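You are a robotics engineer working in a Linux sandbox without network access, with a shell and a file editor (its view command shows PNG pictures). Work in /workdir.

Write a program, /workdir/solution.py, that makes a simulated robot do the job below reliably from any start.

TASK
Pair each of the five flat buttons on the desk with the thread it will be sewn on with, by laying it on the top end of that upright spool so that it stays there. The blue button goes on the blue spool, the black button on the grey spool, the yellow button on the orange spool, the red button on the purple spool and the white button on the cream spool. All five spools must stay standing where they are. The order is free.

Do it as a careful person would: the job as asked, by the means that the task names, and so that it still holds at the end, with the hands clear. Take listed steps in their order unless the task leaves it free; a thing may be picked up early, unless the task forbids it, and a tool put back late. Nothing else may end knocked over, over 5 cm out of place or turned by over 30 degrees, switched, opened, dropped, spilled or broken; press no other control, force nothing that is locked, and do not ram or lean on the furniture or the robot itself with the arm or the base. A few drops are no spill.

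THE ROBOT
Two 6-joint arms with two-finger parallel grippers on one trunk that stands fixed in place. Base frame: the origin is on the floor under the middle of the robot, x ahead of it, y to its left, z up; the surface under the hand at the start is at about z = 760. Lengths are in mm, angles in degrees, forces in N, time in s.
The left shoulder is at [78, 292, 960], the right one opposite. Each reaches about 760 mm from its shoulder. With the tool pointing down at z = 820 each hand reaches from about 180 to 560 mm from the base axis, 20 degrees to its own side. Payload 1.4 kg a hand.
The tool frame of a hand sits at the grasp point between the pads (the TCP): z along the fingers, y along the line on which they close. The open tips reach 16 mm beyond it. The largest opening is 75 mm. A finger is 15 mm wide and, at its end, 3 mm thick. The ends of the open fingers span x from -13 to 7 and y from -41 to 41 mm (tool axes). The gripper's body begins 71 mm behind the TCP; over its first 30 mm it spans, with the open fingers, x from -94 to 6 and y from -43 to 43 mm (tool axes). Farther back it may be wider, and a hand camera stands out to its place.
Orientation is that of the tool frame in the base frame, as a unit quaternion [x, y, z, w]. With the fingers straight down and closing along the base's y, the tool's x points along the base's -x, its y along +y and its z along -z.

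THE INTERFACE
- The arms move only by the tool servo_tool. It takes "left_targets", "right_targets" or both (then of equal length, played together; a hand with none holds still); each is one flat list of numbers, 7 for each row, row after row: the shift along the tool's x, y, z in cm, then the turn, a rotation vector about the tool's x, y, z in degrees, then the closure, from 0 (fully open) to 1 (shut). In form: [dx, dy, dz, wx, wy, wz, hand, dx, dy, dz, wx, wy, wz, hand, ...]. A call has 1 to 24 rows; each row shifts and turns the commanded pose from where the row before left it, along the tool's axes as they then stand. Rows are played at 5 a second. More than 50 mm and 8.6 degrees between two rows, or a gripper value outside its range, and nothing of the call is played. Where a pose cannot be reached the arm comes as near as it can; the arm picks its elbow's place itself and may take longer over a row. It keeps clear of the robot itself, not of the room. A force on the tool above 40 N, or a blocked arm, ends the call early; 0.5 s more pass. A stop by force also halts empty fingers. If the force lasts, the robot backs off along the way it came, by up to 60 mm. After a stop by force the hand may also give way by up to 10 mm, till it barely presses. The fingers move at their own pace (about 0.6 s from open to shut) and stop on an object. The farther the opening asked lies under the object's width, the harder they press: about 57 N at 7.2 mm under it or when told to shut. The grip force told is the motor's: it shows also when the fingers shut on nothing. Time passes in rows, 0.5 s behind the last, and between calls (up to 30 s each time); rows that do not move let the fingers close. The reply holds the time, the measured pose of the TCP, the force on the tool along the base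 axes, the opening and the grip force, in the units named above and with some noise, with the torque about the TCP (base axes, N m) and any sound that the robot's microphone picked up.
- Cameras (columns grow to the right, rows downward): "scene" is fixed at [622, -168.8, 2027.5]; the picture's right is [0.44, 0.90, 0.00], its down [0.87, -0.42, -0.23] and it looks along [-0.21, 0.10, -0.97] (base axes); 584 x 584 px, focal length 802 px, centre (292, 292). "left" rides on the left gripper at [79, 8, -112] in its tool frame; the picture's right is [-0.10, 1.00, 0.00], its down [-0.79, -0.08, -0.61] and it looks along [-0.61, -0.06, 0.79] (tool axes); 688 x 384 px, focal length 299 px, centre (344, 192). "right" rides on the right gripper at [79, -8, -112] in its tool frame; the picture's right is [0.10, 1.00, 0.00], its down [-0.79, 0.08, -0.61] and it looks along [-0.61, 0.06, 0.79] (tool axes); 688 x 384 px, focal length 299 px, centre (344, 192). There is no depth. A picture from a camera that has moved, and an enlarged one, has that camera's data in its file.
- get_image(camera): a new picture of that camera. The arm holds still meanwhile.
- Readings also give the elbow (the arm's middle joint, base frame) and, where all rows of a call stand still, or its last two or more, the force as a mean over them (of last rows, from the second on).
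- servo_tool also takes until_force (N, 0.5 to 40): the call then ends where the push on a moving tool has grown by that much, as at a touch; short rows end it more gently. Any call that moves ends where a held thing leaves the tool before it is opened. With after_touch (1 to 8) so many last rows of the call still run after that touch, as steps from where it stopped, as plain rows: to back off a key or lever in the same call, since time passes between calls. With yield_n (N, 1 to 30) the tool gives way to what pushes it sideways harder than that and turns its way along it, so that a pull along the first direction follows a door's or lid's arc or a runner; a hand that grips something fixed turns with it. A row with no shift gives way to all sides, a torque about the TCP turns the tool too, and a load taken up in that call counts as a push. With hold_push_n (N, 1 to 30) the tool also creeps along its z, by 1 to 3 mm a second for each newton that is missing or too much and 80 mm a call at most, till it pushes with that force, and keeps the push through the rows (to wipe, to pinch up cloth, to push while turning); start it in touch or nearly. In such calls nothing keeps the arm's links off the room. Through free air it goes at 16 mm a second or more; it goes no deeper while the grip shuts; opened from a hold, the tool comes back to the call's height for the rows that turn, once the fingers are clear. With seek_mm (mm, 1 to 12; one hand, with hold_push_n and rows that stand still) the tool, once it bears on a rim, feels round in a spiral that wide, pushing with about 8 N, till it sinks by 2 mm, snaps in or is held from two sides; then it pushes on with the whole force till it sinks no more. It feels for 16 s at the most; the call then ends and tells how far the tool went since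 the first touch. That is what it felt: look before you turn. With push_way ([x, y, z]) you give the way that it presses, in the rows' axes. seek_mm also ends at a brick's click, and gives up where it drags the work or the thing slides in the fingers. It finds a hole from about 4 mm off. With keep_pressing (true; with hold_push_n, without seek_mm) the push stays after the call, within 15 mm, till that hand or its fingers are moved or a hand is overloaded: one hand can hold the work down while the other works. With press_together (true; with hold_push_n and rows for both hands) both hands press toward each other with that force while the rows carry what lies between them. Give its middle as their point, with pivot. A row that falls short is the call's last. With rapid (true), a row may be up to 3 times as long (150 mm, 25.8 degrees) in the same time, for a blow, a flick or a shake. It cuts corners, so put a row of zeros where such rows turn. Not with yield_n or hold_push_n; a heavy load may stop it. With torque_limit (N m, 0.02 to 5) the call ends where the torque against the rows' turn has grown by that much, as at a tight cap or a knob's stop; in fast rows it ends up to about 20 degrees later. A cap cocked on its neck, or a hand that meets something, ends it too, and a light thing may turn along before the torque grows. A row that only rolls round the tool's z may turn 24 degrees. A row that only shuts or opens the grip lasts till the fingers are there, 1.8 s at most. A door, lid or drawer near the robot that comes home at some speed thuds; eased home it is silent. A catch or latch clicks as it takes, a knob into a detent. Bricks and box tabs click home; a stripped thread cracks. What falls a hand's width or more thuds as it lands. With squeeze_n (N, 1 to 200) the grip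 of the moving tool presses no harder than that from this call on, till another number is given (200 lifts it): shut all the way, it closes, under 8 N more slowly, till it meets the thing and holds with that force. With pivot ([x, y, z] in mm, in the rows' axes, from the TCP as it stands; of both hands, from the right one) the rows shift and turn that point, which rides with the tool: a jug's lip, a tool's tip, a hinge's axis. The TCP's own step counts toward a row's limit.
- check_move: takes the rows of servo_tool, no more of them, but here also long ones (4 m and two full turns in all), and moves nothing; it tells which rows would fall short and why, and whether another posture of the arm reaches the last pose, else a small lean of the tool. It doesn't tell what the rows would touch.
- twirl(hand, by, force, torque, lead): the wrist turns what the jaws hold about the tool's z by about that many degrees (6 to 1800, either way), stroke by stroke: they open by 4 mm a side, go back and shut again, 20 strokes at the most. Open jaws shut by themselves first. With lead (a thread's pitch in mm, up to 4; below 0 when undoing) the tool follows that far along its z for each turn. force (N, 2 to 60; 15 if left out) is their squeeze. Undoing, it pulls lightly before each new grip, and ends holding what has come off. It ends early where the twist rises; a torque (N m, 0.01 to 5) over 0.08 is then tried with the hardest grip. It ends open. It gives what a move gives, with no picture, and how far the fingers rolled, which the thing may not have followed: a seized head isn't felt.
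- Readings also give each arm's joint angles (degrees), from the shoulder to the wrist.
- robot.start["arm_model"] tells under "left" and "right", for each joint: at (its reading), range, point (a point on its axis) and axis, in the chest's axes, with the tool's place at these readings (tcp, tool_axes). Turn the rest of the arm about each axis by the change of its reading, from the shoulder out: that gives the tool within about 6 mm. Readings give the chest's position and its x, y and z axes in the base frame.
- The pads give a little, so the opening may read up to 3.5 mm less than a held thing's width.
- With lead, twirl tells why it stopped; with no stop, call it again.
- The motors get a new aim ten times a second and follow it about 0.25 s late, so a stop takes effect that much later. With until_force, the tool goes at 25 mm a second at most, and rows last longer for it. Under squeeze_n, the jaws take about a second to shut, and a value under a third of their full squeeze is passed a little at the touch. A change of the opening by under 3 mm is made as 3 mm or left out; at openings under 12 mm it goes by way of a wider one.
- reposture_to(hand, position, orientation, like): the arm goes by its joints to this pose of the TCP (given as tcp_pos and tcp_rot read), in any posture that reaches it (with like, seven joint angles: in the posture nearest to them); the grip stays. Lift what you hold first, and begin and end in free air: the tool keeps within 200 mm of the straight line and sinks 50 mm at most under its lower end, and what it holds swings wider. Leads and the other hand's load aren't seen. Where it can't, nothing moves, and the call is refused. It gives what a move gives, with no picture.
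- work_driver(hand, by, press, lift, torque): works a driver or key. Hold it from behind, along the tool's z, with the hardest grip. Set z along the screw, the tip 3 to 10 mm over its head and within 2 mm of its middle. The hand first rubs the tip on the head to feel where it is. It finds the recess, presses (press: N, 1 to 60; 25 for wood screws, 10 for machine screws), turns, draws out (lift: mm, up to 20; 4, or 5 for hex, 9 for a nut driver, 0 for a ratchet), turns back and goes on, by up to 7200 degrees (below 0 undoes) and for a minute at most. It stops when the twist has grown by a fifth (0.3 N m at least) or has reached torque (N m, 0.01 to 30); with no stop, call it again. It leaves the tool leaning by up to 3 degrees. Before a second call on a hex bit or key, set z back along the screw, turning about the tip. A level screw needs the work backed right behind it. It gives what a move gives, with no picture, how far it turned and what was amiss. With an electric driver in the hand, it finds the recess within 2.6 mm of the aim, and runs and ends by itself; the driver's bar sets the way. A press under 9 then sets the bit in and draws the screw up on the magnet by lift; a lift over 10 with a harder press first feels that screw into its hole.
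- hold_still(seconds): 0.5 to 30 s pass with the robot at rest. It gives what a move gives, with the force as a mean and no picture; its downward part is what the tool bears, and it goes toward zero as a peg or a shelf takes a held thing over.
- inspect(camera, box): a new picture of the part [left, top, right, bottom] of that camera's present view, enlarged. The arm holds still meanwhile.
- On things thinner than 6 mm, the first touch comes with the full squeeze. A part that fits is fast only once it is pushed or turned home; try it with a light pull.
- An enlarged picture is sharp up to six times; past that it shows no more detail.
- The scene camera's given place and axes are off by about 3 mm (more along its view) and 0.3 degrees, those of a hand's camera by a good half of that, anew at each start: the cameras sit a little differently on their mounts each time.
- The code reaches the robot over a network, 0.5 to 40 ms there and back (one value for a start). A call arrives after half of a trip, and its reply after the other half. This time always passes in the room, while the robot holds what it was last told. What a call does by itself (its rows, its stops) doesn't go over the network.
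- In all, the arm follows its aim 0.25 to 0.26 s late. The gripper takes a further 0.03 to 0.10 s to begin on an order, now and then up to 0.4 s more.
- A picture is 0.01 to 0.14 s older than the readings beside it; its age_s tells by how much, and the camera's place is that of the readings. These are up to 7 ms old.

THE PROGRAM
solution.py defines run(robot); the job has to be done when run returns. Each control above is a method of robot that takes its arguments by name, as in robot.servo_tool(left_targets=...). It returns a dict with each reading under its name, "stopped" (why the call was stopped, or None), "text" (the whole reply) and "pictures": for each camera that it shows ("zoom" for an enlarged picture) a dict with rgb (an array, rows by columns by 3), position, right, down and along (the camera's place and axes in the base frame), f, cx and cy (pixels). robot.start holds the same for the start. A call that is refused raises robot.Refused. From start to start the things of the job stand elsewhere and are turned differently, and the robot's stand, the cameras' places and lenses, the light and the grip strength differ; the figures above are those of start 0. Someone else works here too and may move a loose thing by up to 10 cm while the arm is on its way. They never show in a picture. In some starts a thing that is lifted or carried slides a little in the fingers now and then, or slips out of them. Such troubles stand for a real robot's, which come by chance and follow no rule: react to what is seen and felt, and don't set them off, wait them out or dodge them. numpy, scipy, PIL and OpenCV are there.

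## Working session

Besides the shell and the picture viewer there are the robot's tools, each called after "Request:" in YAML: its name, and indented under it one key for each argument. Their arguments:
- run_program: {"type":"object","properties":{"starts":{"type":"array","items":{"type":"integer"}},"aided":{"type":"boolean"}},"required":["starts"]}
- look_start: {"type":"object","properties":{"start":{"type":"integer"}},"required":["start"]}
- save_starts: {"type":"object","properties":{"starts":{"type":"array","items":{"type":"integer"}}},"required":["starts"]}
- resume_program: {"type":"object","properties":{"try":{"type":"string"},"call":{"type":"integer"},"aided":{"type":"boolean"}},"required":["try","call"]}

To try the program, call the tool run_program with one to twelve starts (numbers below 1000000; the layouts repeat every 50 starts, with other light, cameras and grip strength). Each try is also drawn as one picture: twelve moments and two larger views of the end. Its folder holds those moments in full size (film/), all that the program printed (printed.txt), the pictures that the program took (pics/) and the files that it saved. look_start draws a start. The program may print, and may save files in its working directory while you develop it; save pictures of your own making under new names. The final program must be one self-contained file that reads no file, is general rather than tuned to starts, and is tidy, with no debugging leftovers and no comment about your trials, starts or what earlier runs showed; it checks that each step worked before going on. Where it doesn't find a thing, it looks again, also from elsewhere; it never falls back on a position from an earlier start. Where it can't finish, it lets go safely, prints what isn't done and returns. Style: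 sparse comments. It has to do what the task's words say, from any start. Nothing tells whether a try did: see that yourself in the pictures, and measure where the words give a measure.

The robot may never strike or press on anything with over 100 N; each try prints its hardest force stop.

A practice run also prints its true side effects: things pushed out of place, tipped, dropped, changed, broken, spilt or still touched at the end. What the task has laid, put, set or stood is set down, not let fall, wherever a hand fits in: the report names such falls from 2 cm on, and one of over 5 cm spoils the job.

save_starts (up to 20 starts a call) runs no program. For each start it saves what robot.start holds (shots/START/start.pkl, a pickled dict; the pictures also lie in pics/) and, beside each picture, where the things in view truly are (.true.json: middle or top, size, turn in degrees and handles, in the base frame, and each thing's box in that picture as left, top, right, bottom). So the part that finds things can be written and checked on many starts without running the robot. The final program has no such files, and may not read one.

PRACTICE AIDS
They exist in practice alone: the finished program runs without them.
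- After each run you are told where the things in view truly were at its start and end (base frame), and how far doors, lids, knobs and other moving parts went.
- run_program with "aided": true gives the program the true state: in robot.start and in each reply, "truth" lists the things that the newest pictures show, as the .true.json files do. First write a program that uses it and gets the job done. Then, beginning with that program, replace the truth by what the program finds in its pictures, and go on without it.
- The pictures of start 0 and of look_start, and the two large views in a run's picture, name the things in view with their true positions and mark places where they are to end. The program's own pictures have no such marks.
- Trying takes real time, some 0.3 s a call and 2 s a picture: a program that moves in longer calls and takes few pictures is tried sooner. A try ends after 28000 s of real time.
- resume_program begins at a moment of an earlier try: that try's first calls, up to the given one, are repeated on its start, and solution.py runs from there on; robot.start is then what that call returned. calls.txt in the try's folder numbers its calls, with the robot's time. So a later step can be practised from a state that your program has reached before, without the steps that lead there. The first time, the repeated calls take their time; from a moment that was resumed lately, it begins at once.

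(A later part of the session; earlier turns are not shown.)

View /workdir/v/scene0.png

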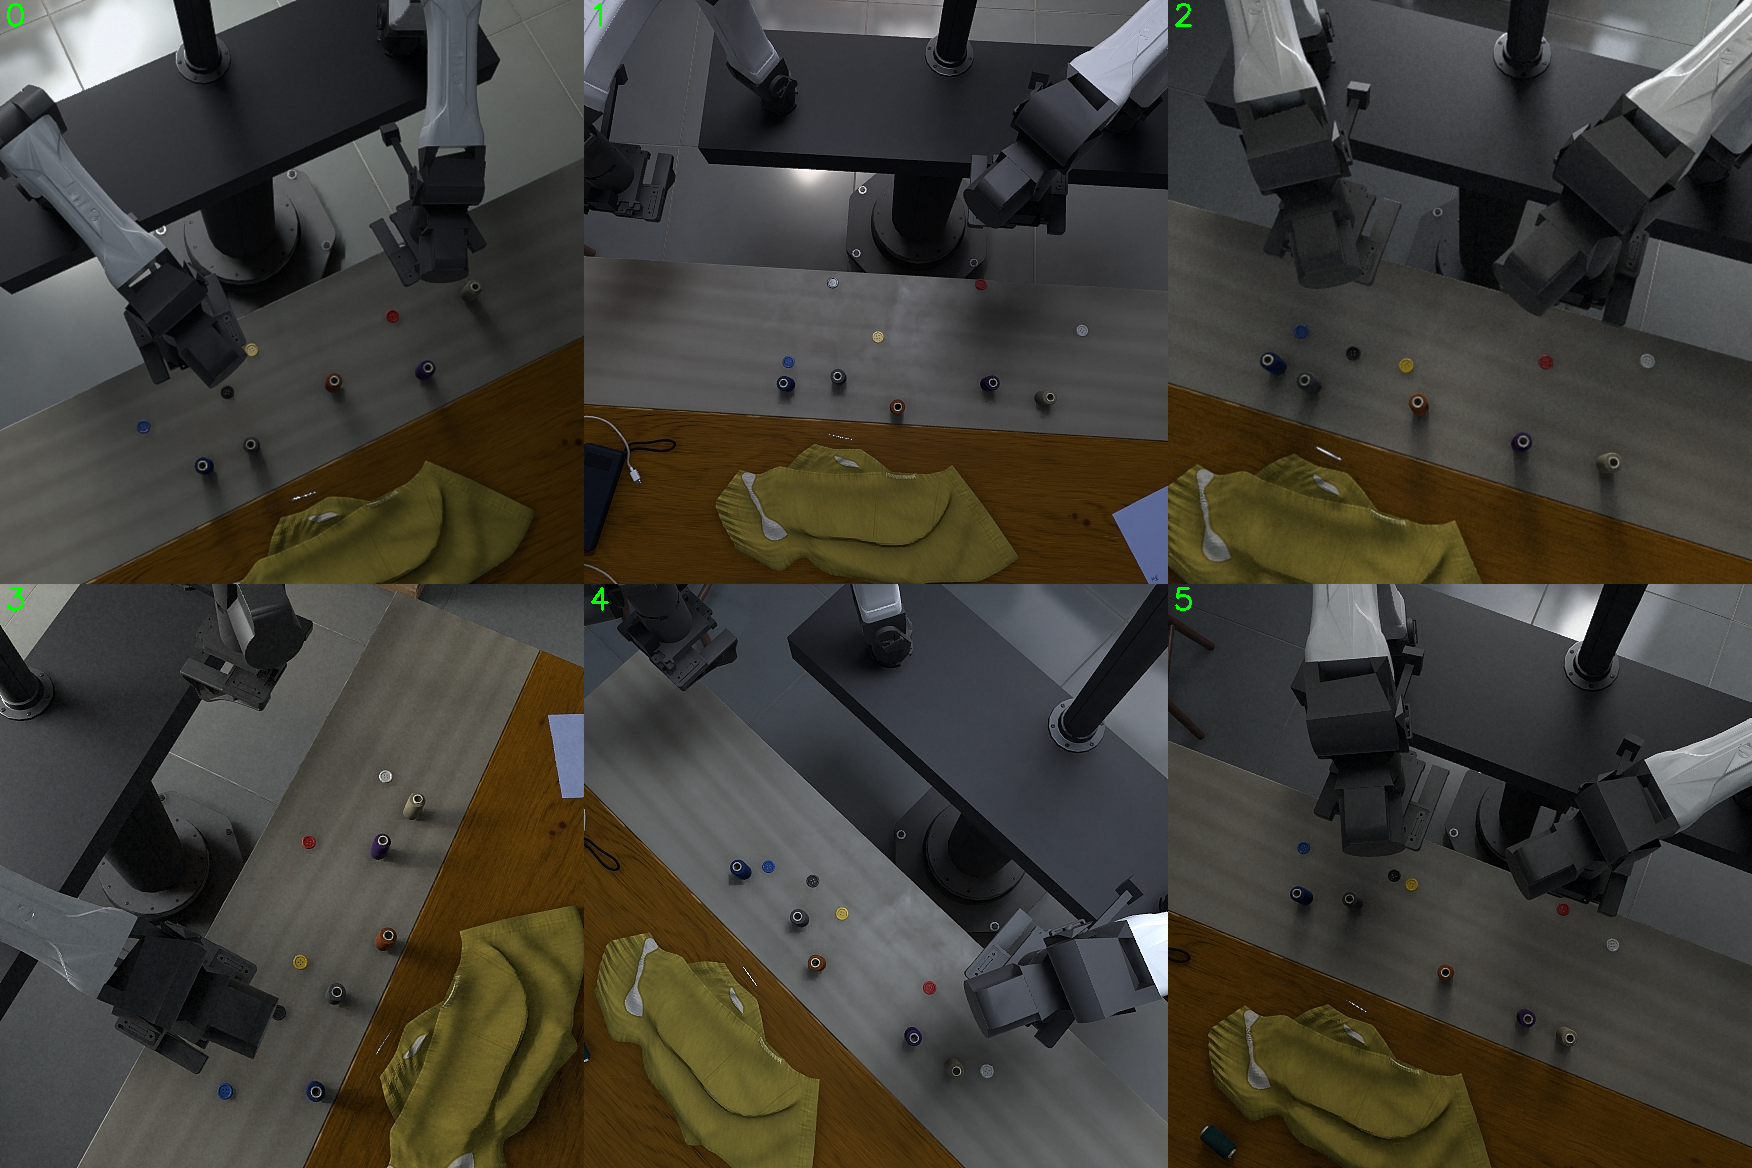

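View /workdir/v/scene2.png

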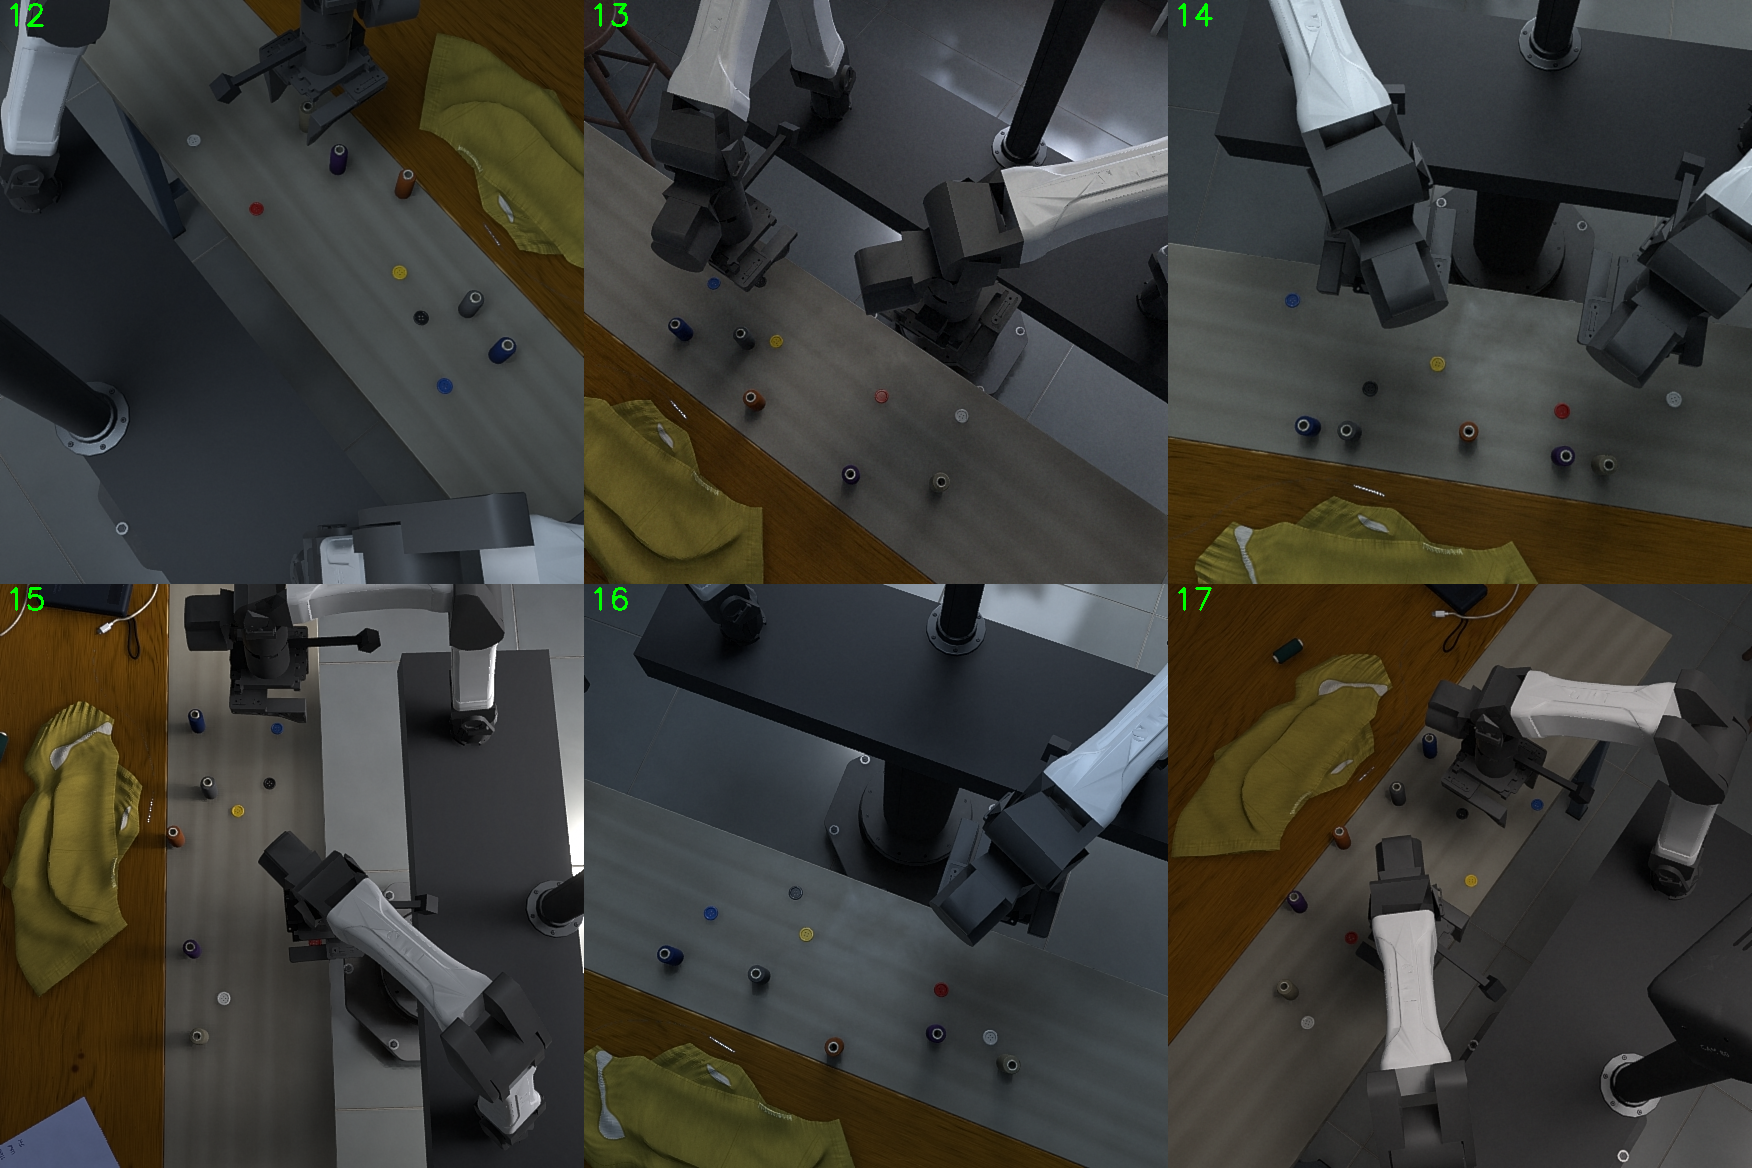

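```bash
cd /workdir; cat > xlib.py <<'E'
import numpy as np, cv2, pickle, time
from scipy.spatial.transform import Rotation as Rot
DOWN=np.array([[-1,0,0],[0,1,0],[0,0,-1.]])
LOG=[]
def keep(tag,r):
    d={k:v for k,v in r.items() if k not in('text',)}
    d['tag']=tag
    LOG.append(d)
    return r
def dump():
    pickle.dump(LOG,open('log.pkl','wb'))
def pose(r,h):
    return np.array(r[h+'_tcp_pos'],float),Rot.from_quat(r[h+'_tcp_rot']).as_matrix()
def rows_to(p0,R0,p1,R1,grip,step=40,ang=7,hold=0):
    rv=Rot.from_matrix(R0.T@R1).as_rotvec()
    n=int(max(1,np.ceil(np.linalg.norm(p1-p0)/step),np.ceil(np.degrees(np.linalg.norm(rv))/ang)))
    out=[];R=R0
    for i in range(n):
        out+=list(R.T@(p1-p0)/n/10)+list(np.degrees(rv)/n)+[grip]
        R=R@Rot.from_rotvec(rv/n).as_matrix()
    out+=[0,0,0,0,0,0,grip]*hold
    return [float(x) for x in out]
def brief(r,h):
    p,R=pose(r,h)
    return f"t={r['t']} p={p} e={np.degrees(Rot.from_matrix(R@DOWN.T).as_rotvec()).round(2)} F={r[h+'_force']} open={r[h+'_opening']} ff={r[h+'_finger_force']} stop={r['stopped']}"
E
cat > e1.py <<'E'
def run(robot):
    r=robot.start
    print(r['truth'])
    h='right'
    p,R=pose(r,h)
    cp,cR=p.copy(),R.copy()
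    def go(p1,R1=DOWN,g=0.,**k):
        nonlocal cp,cR
        p1=np.array(p1,float)
        kw={x:k.pop(x) for x in list(k) if x in('step','hold')}
        r=robot.servo_tool(**{h+'_targets':rows_to(cp,cR,p1,R1,g,**kw)},**k)
        cp,cR=p1,R1
        print('cmd',cp,brief(r,h),list(r.get('pictures',{})))
        return keep('go',r)
    r=go(p,R); print(r['text'])
    r=go(p,R)
    r=go([438,-331,900])
    r=go([438,-331,900])
    r=go([438,-331,900],hold=5)
    r=keep('img',robot.get_image(camera='right')); print(r['text'])
    r=go([438,-331,840],g=0.5)
    r=keep('img',robot.get_image(camera='right'))
    for i in range(8): r=go(cp+[1,0,0],g=0.5)
    for i in range(8): r=go(cp+[-1,0,0],g=0.5)
    for i in range(8): r=go(cp+[0,1,0],g=0.5)
    for i in range(8): r=go(cp+[0,-1,0],g=0.5)
    for i in range(8): r=go(cp+[0,0,1],g=0.5)
    for i in range(8): r=go(cp+[0,0,-1],g=0.5)
    r=go([438,-331,805],g=0.5)
    r=keep('img',robot.get_image(camera='right'))
    r=keep('zoom',robot.inspect(camera='right',box=[264,100,424,220])); print(r['text'])
    r=go([438,-331,870],g=0.5)
    r=go([536,-268,870],g=0.5)
    r=keep('img',robot.get_image(camera='right'))
    r=keep('zoom',robot.inspect(camera='right',box=[264,60,424,220]))
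    r=keep('img',robot.get_image(camera='scene'))
    r=keep('zoom',robot.inspect(camera='scene',box=[300,270,500,420]));print(r['text'])
    dump()
E
cat xlib.py e1.py > solution.py
```

```text
(no output)
```

Request:
run_program:
  starts: [0]
  aided: true

```text
start 0: the program ran to its end; ended at 45 s after 65 calls; force stops 0; side effects: none; picture: runs/003_start0/film.png
truly, at the start (base frame, mm): button middle [438.0, -331.0, 762.0], turned -103.0 degrees; thread spool middle [536.0, -268.0, 789.0], turned -69.0 degrees; button middle [446.0, -191.0, 762.0], turned -121.0 degrees; thread spool middle [539.0, -191.0, 789.0], turned -43.0 degrees; button middle [402.0, -128.0, 762.0], turned -85.0 degrees; thread spool middle [508.0, -37.0, 789.0], turned -31.0 degrees; button middle [450.0, 100.0, 762.0], turned -90.0 degrees; thread spool middle [552.0, 100.0, 789.0], turned -23.0 degrees; button middle [361.0, 167.0, 762.0], turned -175.0 degrees; thread spool middle [472.0, 226.0, 789.0], turned -86.0 degrees; sewing thread middle [685.0, -318.0, 760.0]
truly, at the end (base frame, mm): thread spool middle [536.0, -268.0, 789.0], turned -69.0 degrees; button middle [446.0, -191.0, 762.0], turned -121.0 degrees; thread spool middle [539.0, -191.0, 789.0], turned -43.0 degrees; button middle [402.0, -128.0, 762.0], turned -85.0 degrees; thread spool middle [508.0, -37.0, 789.0], turned -31.0 degrees; button middle [450.0, 100.0, 762.0], turned -90.0 degrees; thread spool middle [552.0, 100.0, 789.0], turned -23.0 degrees; button middle [361.0, 167.0, 762.0], turned -175.0 degrees; thread spool middle [472.0, 226.0, 789.0], turned -86.0 degrees; sewing thread middle [685.0, -318.0, 760.0]; threaded needle middle [640.0, -153.0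, 760.0], turned -9.0 degrees; wrist strap middle [676.0, -480.0, 762.0]; charging cable plug middle [725.0, -498.0, 763.0], turned -54.0 degrees; pair of shorts middle [767.0, -96.0, 766.0], its own corners [[689.0, 37.0, 761.0], [675.0, 41.0, 761.0], [705.0, -321.0, 762.0], [655.0, -198.0, 762.0]], 56% lying open; power bank middle [761.0, -565.0, 772.0], turned -101.0 degrees; thread spool middle [902.0, -268.0, 772.0], turned -16.0 degrees
-331.  841.] t=30.8 p=[ 436.7 -329.6  836.2] e=[-0.11  0.92 -0.11] F=[2.5, -0.3, -1.5] open=38.0 ff=0.1 stop=None []
cmd [ 438. -331.  842.] t=31.5 p=[ 436.6 -329.7  836.3] e=[-0.11  0.92 -0.11] F=[2.1, 0.8, -1.3] open=38.0 ff=0.1 stop=None []
cmd [ 438. -331.  843.] t=32.3 p=[ 436.3 -329.7  837.1] e=[-0.11  0.92 -0.11] F=[1.9, 0.8, -1.3] open=38.0 ff=0.0 stop=None []
cmd [ 438. -331.  844.] t=33.0 p=[ 435.6 -329.9  837.2] e=[-0.11  1.15 -0.11] F=[-0.2, 0.4, -2.2] open=38.0 ff=0.0 stop=None []
cmd [ 438. -331.  845.] t=33.7 p=[ 435.5 -330.2  838.5] e=[-0.11  1.15 -0.11] F=[1.0, 1.2, -1.6] open=38.0 ff=0.1 stop=None []
cmd [ 438. -331.  846.] t=34.5 p=[ 435.1 -330.   838.9] e=[-0.11  1.26 -0.11] F=[0.6, -0.3, -2.9] open=38.0 ff=0.0 stop=None []
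cmd [ 438. -331.  847.] t=35.2 p=[ 435.9 -329.6  839.6] e=[-0.11  1.15 -0.11] F=[-0.1, 0.4, -1.8] open=38.0 ff=0.1 stop=None []
cmd [ 438. -331.  848.] t=35.9 p=[ 436.4 -330.   840.9] e=[-0.11  1.03 -0.11] F=[-0.5, 0.5, -3.0] open=38.0 ff=0.1 stop=None []
cmd [ 438. -331.  847.] t=36.7 p=[ 436.6 -330.1  841. ] e=[-0.11  1.03 -0.11] F=[2.6, 0.4, -1.9] open=38.0 ff=0.1 stop=None []
cmd [ 438. -331.  846.] t=37.4 p=[ 436.9 -330.2  841. ] e=[-0.11  0.92 -0.11] F=[4.8, 1.0, -0.8] open=38.0 ff=0.1 stop=None []
cmd [ 438. -331.  845.] t=38.1 p=[ 436.9 -330.1  841. ] e=[-0.11  0.92 -0.11] F=[2.8, 0.0, -1.4] open=38.0 ff=0.0 stop=None []
cmd [ 438. -331.  844.] t=38.9 p=[ 437.4 -330.2  840.8] e=[-0.11  0.8  -0.11] F=[2.8, 0.2, -0.8] open=38.0 ff=0.0 stop=None []
cmd [ 438. -331.  843.] t=39.6 p=[ 438.  -330.1  839.9] e=[-0.11  0.57 -0.11] F=[3.9, -0.3, -0.2] open=38.0 ff=0.0 stop=None []
cmd [ 438. -331.  842.] t=40.3 p=[ 437.  -330.2  838.5] e=[-0.11  0.8  -0.11] F=[0.0, 0.9, 0.2] open=38.0 ff=0.0 stop=None []
cmd [ 438. -331.  841.] t=41.1 p=[ 437.2 -330.   838. ] e=[-0.11  0.69 -0.11] F=[4.3, -0.5, -0.2] open=38.0 ff=0.0 stop=None []
cmd [ 438. -331.  840.] t=41.8 p=[ 437.3 -330.1  837.9] e=[-0.11  0.57 -0.11] F=[0.8, 0.5, 0.1] open=38.0 ff=0.1 stop=None []
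cmd [ 438. -331.  805.] t=42.5 p=[ 440.5 -330.3  811.2] e=[-0.23 -0.8  -0.11] F=[0.3, -0.3, 2.2] open=38.0 ff=0.0 stop=None []
3.20 times; it has an f, cx and cy of its own
cmd [ 438. -331.  870.] t=43.5 p=[ 434.8 -329.9  863.4] e=[-0.11  0.92 -0.11] F=[-5.3, 0.7, -2.5] open=38.0 ff=0.0 stop=None []
cmd [ 536. -268.  870.] t=44.7 p=[ 543.5 -273.6  873.6] e=[ 0.23 -4.36  0.11] F=[1.0, 0.1, -0.4] open=38.0 ff=0.0 stop=None []
2.92 times; it has an f, cx and cy of its own
```

```bash
cd /workdir; ls runs/003_start0 runs/003_start0/pics runs/003_start0/film; cut -c1-200 runs/003_start0/printed.txt | sed -n '2,100p' | grep -v '^\(left\|chest\|right_[eofj]\)' | head -75
```

```text
runs/003_start0:
calls.txt
film
film.png
log.pkl
pics
printed.txt
solution.py

runs/003_start0/film:
00_0s.png
01_6s.png
02_11s.png
03_16s.png
04_21s.png
05_26s.png
06_26s.png
07_32s.png
08_37s.png
09_42s.png
10_45s.png
11_45s.png

runs/003_start0/pics:
000_left.json
000_left.png
000_right.json
000_right.png
000_scene.json
000_scene.png
007_right.json
007_right.png
009_right.json
009_right.png
066_right.json
066_right.png
067_zoom.json
067_zoom.png
070_right.json
070_right.png
071_zoom.json
071_zoom.png
072_scene.json
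072_scene.png
073_zoom.json
073_zoom.png
cmd [ 343.6 -196.7  976.8] t=0.8 p=[ 343.7 -196.8  976.8] e=[-0.23 -0.34 -0.11] F=[-0.1, 0.8, -0.9] open=75.1 ff=0.1 stop=None []
t: 0.8
right_tcp_pos: [343.7, -196.8, 976.8]
right_tcp_rot: [0.001, 1.0, -0.002, 0.003]
right_mean force: [-0.18, -0.28, -0.04]
right joints allow a turn about the tool's z of: [100.0, -140.0]
cmd [ 343.6 -196.7  976.8] t=1.5 p=[ 343.7 -196.8  976.8] e=[-0.23 -0.34 -0.11] F=[-0.3, -0.2, 0.0] open=75.1 ff=0.0 stop=None []
cmd [ 438. -331.  900.] t=3.0 p=[ 436.5 -330.7  902.7] e=[-0.46 -0.23 -0.11] F=[-6.3, 1.7, -1.3] open=75.1 ff=0.0 stop=None []
cmd [ 438. -331.  900.] t=3.8 p=[ 436.6 -330.7  902.6] e=[-0.46 -0.23 -0.11] F=[-6.0, 0.8, -0.7] open=75.1 ff=0.1 stop=None []
cmd [ 438. -331.  900.] t=5.5 p=[ 436.7 -330.8  902.7] e=[-0.46 -0.23 -0.11] F=[-4.8, 0.9, -1.1] open=75.1 ff=0.0 stop=None []
taken
cmd [ 438. -331.  840.] t=6.5 p=[ 441.8 -331.3  846.5] e=[-0.23 -0.69 -0.11] F=[0.3, -0.2, 1.9] open=38.0 ff=0.2 stop=None []
cmd [ 439. -331.  840.] t=7.3 p=[ 442.  -331.2  845.8] e=[-0.23 -0.69 -0.23] F=[-0.1, -0.4, 2.1] open=38.0 ff=0.0 stop=None []
cmd [ 440. -331.  840.] t=8.0 p=[ 441.1 -331.3  844.3] e=[-0.23 -0.46 -0.11] F=[-3.8, 0.3, 1.1] open=38.0 ff=0.0 stop=None []
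cmd [ 441. -331.  840.] t=8.7 p=[ 441.2 -331.3  844.3] e=[-0.11 -0.46 -0.11] F=[-3.3, 1.0, 0.4] open=38.0 ff=0.2 stop=None []
cmd [ 442. -331.  840.] t=9.5 p=[ 441.6 -330.9  843. ] e=[-0.23 -0.23 -0.11] F=[-5.3, 1.0, 0.0] open=38.0 ff=0.1 stop=None []
cmd [ 443. -331.  840.] t=10.2 p=[ 442.8 -330.9  843.2] e=[-0.23 -0.34 -0.11] F=[-7.7, 0.7, 0.1] open=38.0 ff=0.0 stop=None []
cmd [ 444. -331.  840.] t=10.9 p=[ 444.3 -331.2  842.7] e=[-0.23 -0.46 -0.11] F=[-5.2, 0.8, 0.0] open=38.0 ff=0.0 stop=None []
cmd [ 445. -331.  840.] t=11.7 p=[ 445.9 -331.5  842.9] e=[-0.23 -0.46 -0.11] F=[-4.3, 1.6, 0.5] open=38.0 ff=0.0 stop=None []
cmd [ 446. -331.  840.] t=12.4 p=[ 446.2 -331.   842.5] e=[-0.23 -0.34 -0.11] F=[-6.0, 0.0, -0.2] open=38.0 ff=0.0 stop=None []
cmd [ 445. -331.  840.] t=13.1 p=[ 446.4 -331.1  842.6] e=[-0.23 -0.34 -0.11] F=[-1.0, -0.6, 0.4] open=38.0 ff=0.0 stop=None []
cmd [ 444. -331.  840.] t=13.9 p=[ 446.3 -331.1  842.5] e=[-0.23 -0.34 -0.11] F=[-1.5, 0.1, 1.0] open=38.0 ff=0.1 stop=None []
cmd [ 443. -331.  840.] t=14.6 p=[ 445.8 -331.1  842.2] e=[-0.23 -0.34 -0.11] F=[2.5, -0.2, 0.4] open=38.0 ff=0.1 stop=None []
cmd [ 442. -331.  840.] t=15.3 p=[ 442.6 -331.3  839.6] e=[-0.11  0.23 -0.11] F=[2.8, 0.7, 0.2] open=38.0 ff=0.1 stop=None []
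cmd [ 441. -331.  840.] t=16.1 p=[ 441.9 -330.9  838.9] e=[-0.11  0.34 -0.11] F=[3.2, 0.0, -0.5] open=38.0 ff=0.1 stop=None []
cmd [ 440. -331.  840.] t=16.8 p=[ 440.1 -331.1  837.6] e=[-0.11  0.57 -0.11] F=[4.3, 0.3, -0.1] open=38.0 ff=0.0 stop=None []
cmd [ 439. -331.  840.] t=17.6 p=[ 438.1 -330.8  836.6] e=[-0.11  0.8  -0.11] F=[5.1, -0.2, -0.2] open=38.0 ff=0.1 stop=None []
cmd [ 438. -331.  840.] t=18.3 p=[ 436.9 -330.4  835.4] e=[-0.11  0.92 -0.11] F=[4.5, -0.3, -0.4] open=38.0 ff=0.0 stop=None []
cmd [ 438. -330.  840.] t=19.0 p=[ 436.8 -330.4  835.4] e=[-0.11  0.92 -0.11] F=[5.0, 0.0, 0.2] open=38.0 ff=0.1 stop=None []
cmd [ 438. -329.  840.] t=19.8 p=[ 436.8 -329.9  835.4] e=[-0.11  1.03  0.  ] F=[3.8, -1.2, -1.6] open=38.0 ff=0.1 stop=None []
cmd [ 438. -328.  840.] t=20.5 p=[ 437.  -329.5  835.5] e=[-0.11  1.03  0.  ] F=[3.8, -1.3, -1.0] open=38.0 ff=0.1 stop=None []
cmd [ 438. -327.  840.] t=21.2 p=[ 437.  -329.1  835.5] e=[-0.11  1.03  0.11] F=[4.4, -0.4, -0.5] open=38.0 ff=0.1 stop=None []
cmd [ 438. -326.  840.] t=22.0 p=[ 436.8 -328.4  835.9] e=[-0.11  0.92  0.  ] F=[4.5, -0.7, -0.7] open=38.0 ff=0.1 stop=None []
cmd [ 438. -325.  840.] t=22.7 p=[ 436.8 -327.5  835.8] e=[-0.11  0.92  0.  ] F=[3.6, -0.7, -0.6] open=38.0 ff=0.0 stop=None []
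cmd [ 438. -324.  840.] t=23.4 p=[ 437.4 -326.2  835.6] e=[-0.11  0.8   0.  ] F=[4.4, -0.6, -0.9] open=38.0 ff=0.1 stop=None []
cmd [ 438. -323.  840.] t=24.2 p=[ 437.3 -326.3  835.7] e=[-0.11  0.8   0.  ] F=[3.8, -1.5, -0.6] open=38.0 ff=0.1 stop=None []
cmd [ 438. -324.  840.] t=24.9 p=[ 437.3 -326.2  835.8] e=[-0.11  0.8   0.  ] F=[4.7, 0.1, -0.7] open=38.0 ff=0.1 stop=None []
cmd [ 438. -325.  840.] t=25.6 p=[ 437.2 -326.4  835.8] e=[-0.11  0.92  0.  ] F=[4.1, -1.1, -0.9] open=38.0 ff=0.0 stop=None []
cmd [ 438. -326.  840.] t=26.4 p=[ 437.3 -327.6  835.7] e=[-0.11  0.8  -0.23] F=[1.4, 0.2, 0.4] open=38.0 ff=0.0 stop=None []
cmd [ 438. -327.  840.] t=27.1 p=[ 437.1 -327.5  835.8] e=[-0.11  0.92 -0.23] F=[1.4, -0.2, -1.2] open=38.0 ff=0.1 stop=None []
cmd [ 438. -328.  840.] t=27.8 p=[ 436.8 -328.7  836. ] e=[-0.11  0.92 -0.34] F=[0.1, 0.1, -1.9] open=38.0 ff=0.0 stop=None []
cmd [ 438. -329.  840.] t=28.6 p=[ 436.9 -328.7  836. ] e=[-0.11  0.8  -0.23] F=[3.0, 0.7, 0.0] open=38.0 ff=0.0 stop=None []
cmd [ 438. -330.  840.] t=29.3 p=[ 437.  -329.2  836. ] e=[-0.11  0.8  -0.11] F=[2.8, 0.2, -2.2] open=38.0 ff=0.0 stop=None []
cmd [ 438. -331.  840.] t=30.0 p=[ 437.  -329.2  836.1] e=[-0.11  0.8  -0.11] F=[3.9, 0.3, -0.9] open=38.0 ff=0.1 stop=None []
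cmd [ 438. -331.  841.] t=30.8 p=[ 436.7 -329.6  836.2] e=[-0.11  0.92 -0.11] F=[2.5, -0.3, -1.5] open=38.0 ff=0.1 stop=None []
cmd [ 438. -331.  842.] t=31.5 p=[ 436.6 -329.7  836.3] e=[-0.11  0.92 -0.11] F=[2.1, 0.8, -1.3] open=38.0 ff=0.1 stop=None []
cmd [ 438. -331.  843.] t=32.3 p=[ 436.3 -329.7  837.1] e=[-0.11  0.92 -0.11] F=[1.9, 0.8, -1.3] open=38.0 ff=0.0 stop=None []
cmd [ 438. -331.  844.] t=33.0 p=[ 435.6 -329.9  837.2] e=[-0.11  1.15 -0.11] F=[-0.2, 0.4, -2.2] open=38.0 ff=0.0 stop=None []
cmd [ 438. -331.  845.] t=33.7 p=[ 435.5 -330.2  838.5] e=[-0.11  1.15 -0.11] F=[1.0, 1.2, -1.6] open=38.0 ff=0.1 stop=None []
cmd [ 438. -331.  846.] t=34.5 p=[ 435.1 -330.   838.9] e=[-0.11  1.26 -0.11] F=[0.6, -0.3, -2.9] open=38.0 ff=0.0 stop=None []
cmd [ 438. -331.  847.] t=35.2 p=[ 435.9 -329.6  839.6] e=[-0.11  1.15 -0.11] F=[-0.1, 0.4, -1.8] open=38.0 ff=0.1 stop=None []
cmd [ 438. -331.  848.] t=35.9 p=[ 436.4 -330.   840.9] e=[-0.11  1.03 -0.11] F=[-0.5, 0.5, -3.0] open=38.0 ff=0.1 stop=None []
cmd [ 438. -331.  847.] t=36.7 p=[ 436.6 -330.1  841. ] e=[-0.11  1.03 -0.11] F=[2.6, 0.4, -1.9] open=38.0 ff=0.1 stop=None []
cmd [ 438. -331.  846.] t=37.4 p=[ 436.9 -330.2  841. ] e=[-0.11  0.92 -0.11] F=[4.8, 1.0, -0.8] open=38.0 ff=0.1 stop=None []
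cmd [ 438. -331.  845.] t=38.1 p=[ 436.9 -330.1  841. ] e=[-0.11  0.92 -0.11] F=[2.8, 0.0, -1.4] open=38.0 ff=0.0 stop=None []
cmd [ 438. -331.  844.] t=38.9 p=[ 437.4 -330.2  840.8] e=[-0.11  0.8  -0.11] F=[2.8, 0.2, -0.8] open=38.0 ff=0.0 stop=None []
cmd [ 438. -331.  843.] t=39.6 p=[ 438.  -330.1  839.9] e=[-0.11  0.57 -0.11] F=[3.9, -0.3, -0.2] open=38.0 ff=0.0 stop=None []
cmd [ 438. -331.  842.] t=40.3 p=[ 437.  -330.2  838.5] e=[-0.11  0.8  -0.11] F=[0.0, 0.9, 0.2] open=38.0 ff=0.0 stop=None []
cmd [ 438. -331.  841.] t=41.1 p=[ 437.2 -330.   838. ] e=[-0.11  0.69 -0.11] F=[4.3, -0.5, -0.2] open=38.0 ff=0.0 stop=None []
cmd [ 438. -331.  840.] t=41.8 p=[ 437.3 -330.1  837.9] e=[-0.11  0.57 -0.11] F=[0.8, 0.5, 0.1] open=38.0 ff=0.1 stop=None []
cmd [ 438. -331.  805.] t=42.5 p=[ 440.5 -330.3  811.2] e=[-0.23 -0.8  -0.11] F=[0.3, -0.3, 2.2] open=38.0 ff=0.0 stop=None []
3.20 times; it has an f, cx and cy of its own
cmd [ 438. -331.  870.] t=43.5 p=[ 434.8 -329.9  863.4] e=[-0.11  0.92 -0.11] F=[-5.3, 0.7, -2.5] open=38.0 ff=0.0 stop=None []
cmd [ 536. -268.  870.] t=44.7 p=[ 543.5 -273.6  873.6] e=[ 0.23 -4.36  0.11] F=[1.0, 0.1, -0.4] open=38.0 ff=0.0 stop=None []
2.92 times; it has an f, cx and cy of its own
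```

View /workdir/runs/003_start0/film.png

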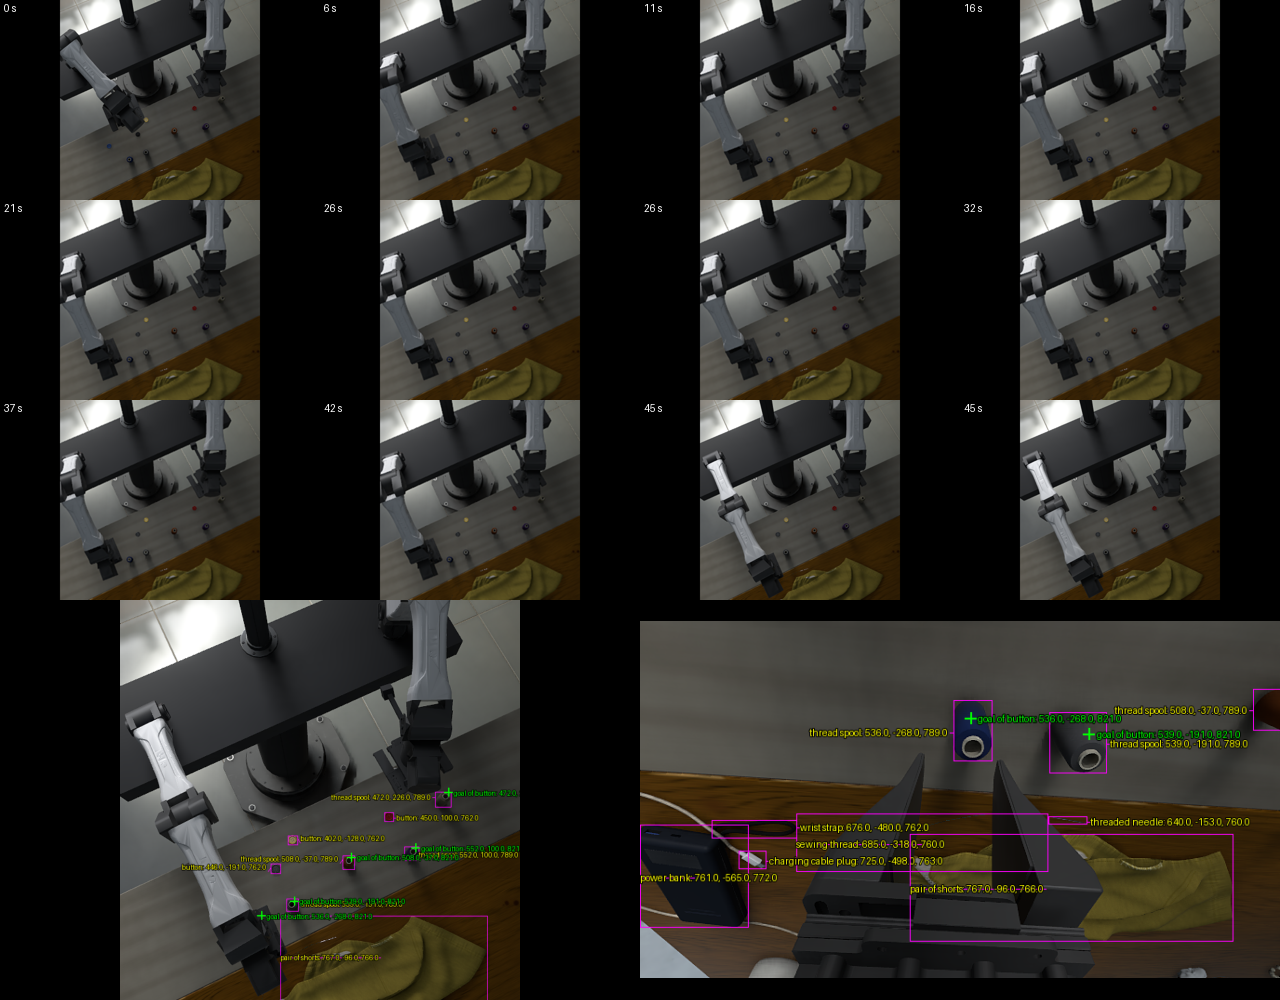

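```bash
cd /workdir; cat > vv.py <<'E'
import sys,cv2,numpy as np
def montage(ims,out,cols=2,w=688):
    ims=[cv2.resize(i,(w,int(i.shape[0]*w/i.shape[1])),interpolation=cv2.INTER_AREA if i.shape[1]>w else cv2.INTER_CUBIC) for i in ims]
    rows=[]
    for k in range(0,len(ims),cols):
        g=ims[k:k+cols];H=max(i.shape[0] for i in g)
        g=[np.pad(i,((0,H-i.shape[0]),(0,0),(0,0))) for i in g]+[np.zeros((H,w,3),np.uint8)]*(cols-len(g))
        rows.append(np.hstack(g))
    cv2.imwrite(out,np.vstack(rows))
if __name__=='__main__':
    montage([cv2.imread(f) for f in sys.argv[4:]],sys.argv[1],int(sys.argv[2]),int(sys.argv[3]))
E
P=runs/003_start0/pics; python3 vv.py v/a.png 2 688 $P/066_right.png $P/070_right.png $P/067_zoom.png $P/071_zoom.png; cat $P/067_zoom.json; cat $P/073_zoom.json; python3 -c "
import cv2
for f in ('067','071','073'): print(cv2.imread('$P/'+f+'_zoom.png').shape)"
```

```text
{"position": [359.3, -336.8, 921.7], "right": [-0.0958, 0.9954, -0.0038], "down": [0.7798, 0.0774, 0.6212], "along": [0.6186, 0.0566, -0.7837], "f": 956.5, "cx": 344.0, "cy": 294.4, "age_s": 0.036}{"position": [622.0, -168.8, 2027.5], "right": [0.4368, 0.8996, 0.0], "down": [0.8745, -0.4246, -0.2345], "along": [-0.211, 0.1024, -0.9721], "f": 2342.6, "cx": -23.4, "cy": 137.2, "age_s": 0.055}(384, 688, 3)
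(384, 688, 3)
(584, 584, 3)
```

View /workdir/v/a.png

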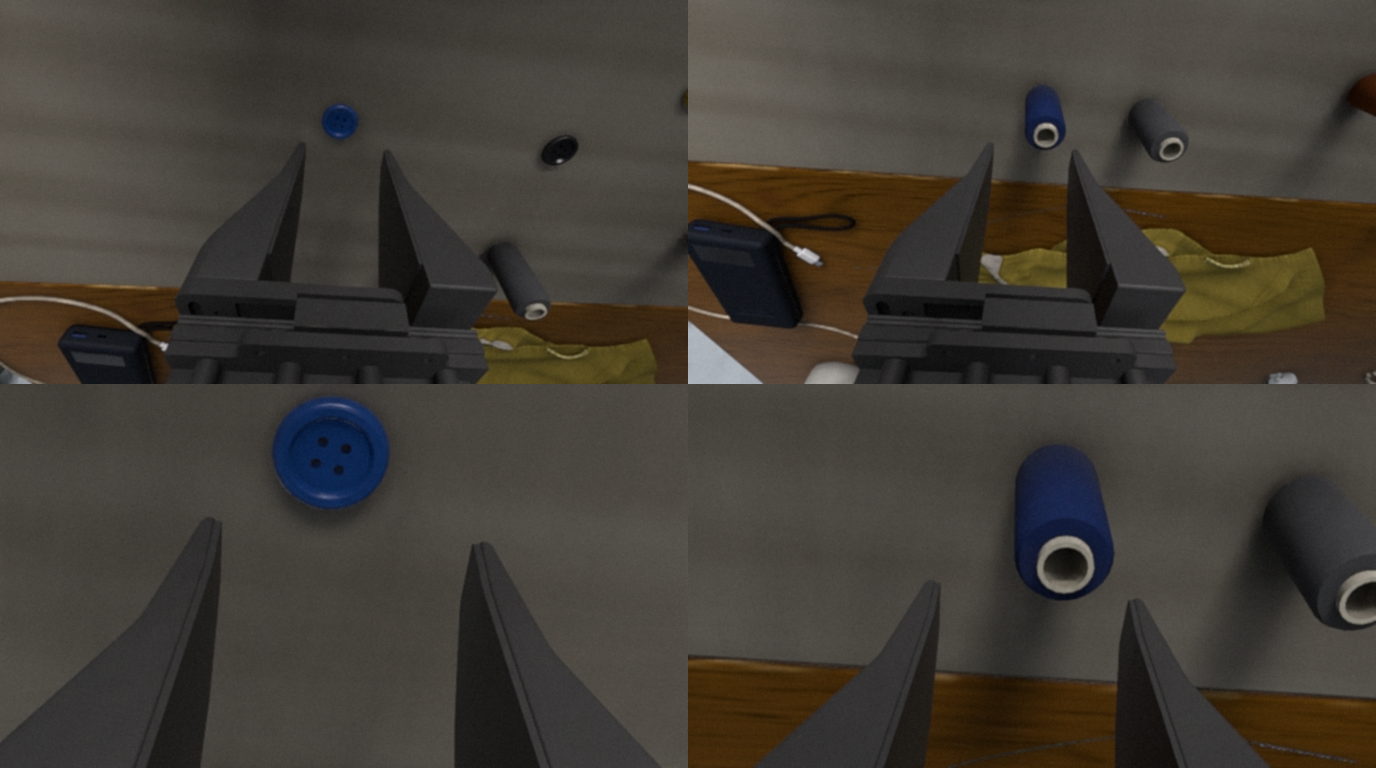

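```bash
cd /workdir; cat >> xlib.py <<'E'
def ori(yaw,pitch,roll=0):
    return Rot.from_euler('ZYX',[yaw,-pitch,roll],degrees=True).as_matrix()@DOWN
BASE={'left':np.array([60,300.]),'right':np.array([60,-300.])}
def radial(h,p):
    d=np.array(p[:2])-BASE[h]
    return np.degrees(np.arctan2(d[1],d[0]))
class Arm:
    def __init__(s,robot,h):
        s.robot,s.h=robot,h
        s.cp,s.cR=pose(robot.start,h); s.g=0.
    def go(s,p1,R1=None,g=None,step=40,hold=0,quiet=False,**k):
        p1=np.array(p1,float); R1=s.cR if R1 is None else R1
        if g is not None: s.g=g
        rows=rows_to(s.cp,s.cR,p1,R1,s.g,step=step,hold=hold)
        for i in range(0,len(rows),168):
            r=s.robot.servo_tool(**{s.h+'_targets':rows[i:i+168]},**k)
        s.cp,s.cR=p1,R1
        p,R=pose(r,s.h)
        if not quiet: print(s.h[0],'cmd',p1.round(1),'dp',(p-p1).round(1),'dR',np.degrees(Rot.from_matrix(R@R1.T).as_rotvec()).round(1),'q',r[s.h+'_joint angles'],'F',r[s.h+'_force'],r[s.h+'_opening'],r['stopped'] or '')
        return keep('go',r)
    def img(s,tag='img'):
        return keep(tag,s.robot.get_image(camera=s.h))
    def zoom(s,c=(344,170),z=5,tag='zoom'):
        w,h=344/z,192/z
        return keep(tag,s.robot.inspect(camera=s.h,box=[c[0]-w,c[1]-h,c[0]+w,c[1]+h]))
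def proj(pic,P):
    d=np.array(P,float)-pic['position']
    z=d@pic['along']
    return np.array([pic['cx']+pic['f']*(d@pic['right'])/z,pic['cy']+pic['f']*(d@pic['down'])/z])
E
cat > e2.py <<'E'
def run(robot):
    L,R=Arm(robot,'left'),Arm(robot,'right')
    L.go([280,130,930],ori(-45,45))
    R.go([380,-20,900],ori(45,0),g=0.7)
    L.go([320,40,885])
    r=L.img()
    L.zoom(proj(r['pictures']['left'],r['right_tcp_pos']),3)
    R.go([380,-20,900],ori(-30,0),g=0.7)
    r=L.img()
    L.zoom(proj(r['pictures']['left'],r['right_tcp_pos']),3)
    R.go([330,-300,950],ori(0,0),g=0.)
    L.go([320,140,900],ori(-20,45))
    L.go([440,230,880],ori(-10,45))
    L.go([440,230,800],ori(-10,45))
    r=L.img()
    L.zoom(proj(r['pictures']['left'],[472,226,789]),2.4)
    L.go([440,230,880],ori(-10,45))
    L.go([355,167,880],ori(-20,40))
    L.go([355,167,795],ori(-20,40))
    r=L.img()
    L.zoom(proj(r['pictures']['left'],[361,167,762]),4)
    L.go([355,167,900],ori(-20,20))
    dump()
E
cat xlib.py e2.py > solution.py
```

```text
(no output)
```

Request:
run_program:
  starts: [0]
  aided: true

```text
start 0: the program crashed; ended at 5 s after 4 calls; force stops 0; side effects: none; picture: runs/004_start0/film.png
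truly, at the start (base frame, mm): button middle [438.0, -331.0, 762.0], turned -103.0 degrees; thread spool middle [536.0, -268.0, 789.0], turned -69.0 degrees; button middle [446.0, -191.0, 762.0], turned -121.0 degrees; thread spool middle [539.0, -191.0, 789.0], turned -43.0 degrees; button middle [402.0, -128.0, 762.0], turned -85.0 degrees; thread spool middle [508.0, -37.0, 789.0], turned -31.0 degrees; button middle [450.0, 100.0, 762.0], turned -90.0 degrees; thread spool middle [552.0, 100.0, 789.0], turned -23.0 degrees; button middle [361.0, 167.0, 762.0], turned -175.0 degrees; thread spool middle [472.0, 226.0, 789.0], turned -86.0 degrees; sewing thread middle [685.0, -318.0, 760.0]
truly, at the end (base frame, mm): button middle [438.0, -331.0, 762.0], turned -103.0 degrees; thread spool middle [536.0, -268.0, 789.0], turned -69.0 degrees; button middle [446.0, -191.0, 762.0], turned -121.0 degrees; thread spool middle [539.0, -191.0, 789.0], turned -43.0 degrees; button middle [402.0, -128.0, 762.0], turned -85.0 degrees; thread spool middle [508.0, -37.0, 789.0], turned -31.0 degrees; thread spool middle [552.0, 100.0, 789.0], turned -23.0 degrees; button middle [361.0, 167.0, 762.0], turned -175.0 degrees; thread spool middle [472.0, 226.0, 789.0], turned -86.0 degrees; threaded needle middle [640.0, -153.0, 760.0], turned -9.0 degrees; pair of shorts middle [767.0, -96.0, 766.0], its own corners [[689.0, 37.0, 761.0], [675.0, 41.0, 761.0], [705.0, -321.0, 762.0], [655.0, -198.0, 762.0]], 56% lying open; sewing thread middle [685.0, -318.0, 760.0]
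l cmd [280. 130. 930.] dp [1.3 0.8 0.6] dR [0.4 0.4 0.6] q [34.3, -27.5, 0.0, 145.2, 18.3, 82.8, -7.4] F [3.3, -1.9, 3.1] 75.1 
r cmd [380. -20. 900.] dp [-0.6 -1.   3.3] dR [ 0.5 -0.4 -0.7] q [41.4, 47.0, 0.0, 55.9, 76.4, 89.9, -2.9] F [-8.0, -7.7, -2.6] 22.0 
l cmd [320.  40. 885.] dp [-2.1  3.2 -2. ] dR [ 0.5  0.6 -0.2] q [44.7, -0.7, 0.0, 137.7, -1.3, 89.6, -0.4] F [-2.8, 3.9, 0.3] 75.1 
Traceback (most recent call last):
  File "solution.py", line 61, in run
    L.zoom(proj(r['pictures']['left'],r['right_tcp_pos']),3)
                                      ~^^^^^^^^^^^^^^^^^
KeyError: 'right_tcp_pos'
```

```bash
cd /workdir; sed -i "s/r\['right_tcp_pos'\]/R.cp/" e2.py; sed -i "0,/    r=L.img()/s//    r=L.img(); print(list(r),r['text'])/" e2.py; cat xlib.py e2.py > solution.py
```

```text
(no output)
```

Request:
run_program:
  starts: [0]

```text
start 0: the program ran to its end; ended at 19 s after 20 calls; force stops 0; side effects: none; picture: runs/005_start0/film.png
truly, at the start (base frame, mm): button middle [438.0, -331.0, 762.0], turned -103.0 degrees; thread spool middle [536.0, -268.0, 789.0], turned -69.0 degrees; button middle [446.0, -191.0, 762.0], turned -121.0 degrees; thread spool middle [539.0, -191.0, 789.0], turned -43.0 degrees; button middle [402.0, -128.0, 762.0], turned -85.0 degrees; thread spool middle [508.0, -37.0, 789.0], turned -31.0 degrees; button middle [450.0, 100.0, 762.0], turned -90.0 degrees; thread spool middle [552.0, 100.0, 789.0], turned -23.0 degrees; button middle [361.0, 167.0, 762.0], turned -175.0 degrees; thread spool middle [472.0, 226.0, 789.0], turned -86.0 degrees; sewing thread middle [685.0, -318.0, 760.0]
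truly, at the end (base frame, mm): button middle [438.0, -331.0, 762.0], turned -103.0 degrees; thread spool middle [536.0, -268.0, 789.0], turned -69.0 degrees; button middle [446.0, -191.0, 762.0], turned -121.0 degrees; thread spool middle [539.0, -191.0, 789.0], turned -43.0 degrees; button middle [402.0, -128.0, 762.0], turned -85.0 degrees; thread spool middle [508.0, -37.0, 789.0], turned -31.0 degrees; button middle [450.0, 100.0, 762.0], turned -90.0 degrees; thread spool middle [552.0, 100.0, 789.0], turned -23.0 degrees; button middle [361.0, 167.0, 762.0], turned -175.0 degrees; thread spool middle [472.0, 226.0, 789.0], turned -86.0 degrees; sewing thread middle [685.0, -318.0, 760.0]
l cmd [280. 130. 930.] dp [1.3 0.8 0.6] dR [0.4 0.4 0.6] q [34.3, -27.5, 0.0, 145.2, 18.3, 82.8, -7.4] F [3.3, -1.9, 3.1] 75.1 
r cmd [380. -20. 900.] dp [-0.6 -1.   3.3] dR [ 0.5 -0.4 -0.7] q [41.4, 47.0, 0.0, 55.9, 76.4, 89.9, -2.9] F [-8.0, -7.7, -2.6] 22.0 
l cmd [320.  40. 885.] dp [-2.3  3.4 -1.8] dR [ 0.5  0.5 -0.3] q [44.7, -0.8, 0.0, 137.7, -1.2, 89.7, -0.4] F [-2.4, 3.6, 0.6] 75.1 
['stopped', 'text', 'taken', 'pictures'] taken
r cmd [380. -20. 900.] dp [-2.9 -4.2 -2. ] dR [-0.7  1.   1.2] q [35.6, 40.4, 0.0, 68.6, 72.2, 90.1, 64.4] F [-0.4, -1.2, 0.2] 22.0 
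r cmd [ 330. -300.  950.] dp [ 1.1  1.4 -1.2] dR [-0.3  0.  -0.2] q [0.4, 9.8, 0.0, 101.0, 69.2, 90.3, 0.6] F [4.1, 0.5, 1.9] 75.1 
l cmd [320. 140. 900.] dp [ 3.7 -4.7  3.5] dR [-0.5 -0.6 -0.9] q [36.3, -16.4, 0.0, 145.9, 5.8, 100.9, 11.1] F [3.1, -3.1, 0.9] 75.1 
l cmd [440. 230. 880.] dp [-2.5 -1.5 -1.9] dR [0.1 0.7 0.3] q [10.9, 4.3, 0.0, 133.8, -2.4, 90.8, 0.9] F [-6.8, 0.7, -0.2] 75.1 
l cmd [440. 230. 800.] dp [ 2.2 -1.   4. ] dR [-0.2 -0.1  0.2] q [10.7, 18.4, 0.0, 139.9, -23.5, 90.6, 0.7] F [-0.3, -0.6, 3.0] 75.1 
l cmd [440. 230. 880.] dp [-1.1  0.1 -2.6] dR [-0.1  0.5  0.1] q [10.6, 4.5, 0.0, 134.0, -3.0, 90.5, 0.7] F [-0.4, -1.2, -4.8] 75.1 
l cmd [355. 167. 880.] dp [ 2.4 -2.5  2.4] dR [-0.1 -0.6 -0.3] q [25.9, -7.1, 0.0, 141.5, 5.2, 93.7, 4.1] F [4.5, 0.0, -0.3] 75.1 
l cmd [355. 167. 795.] dp [ 1.4 -1.   4.4] dR [ 0.1 -0.3 -0.2] q [25.7, 9.4, 0.0, 150.5, -20.1, 93.7, 4.1] F [1.3, -1.1, 4.4] 75.1 
l cmd [355. 167. 900.] dp [-2.1 -0.8  1.2] dR [ 0.3 -0.5 -0.2] q [25.1, 4.6, 0.0, 118.0, 37.1, 92.2, 4.5] F [-2.6, 0.9, -1.2] 75.1
```

```bash
cd /workdir; P=runs/005_start0/pics; python3 vv.py v/a.png 2 688 $(ls $P/*.png | grep -v 000_)
```

```text
(no output)
```

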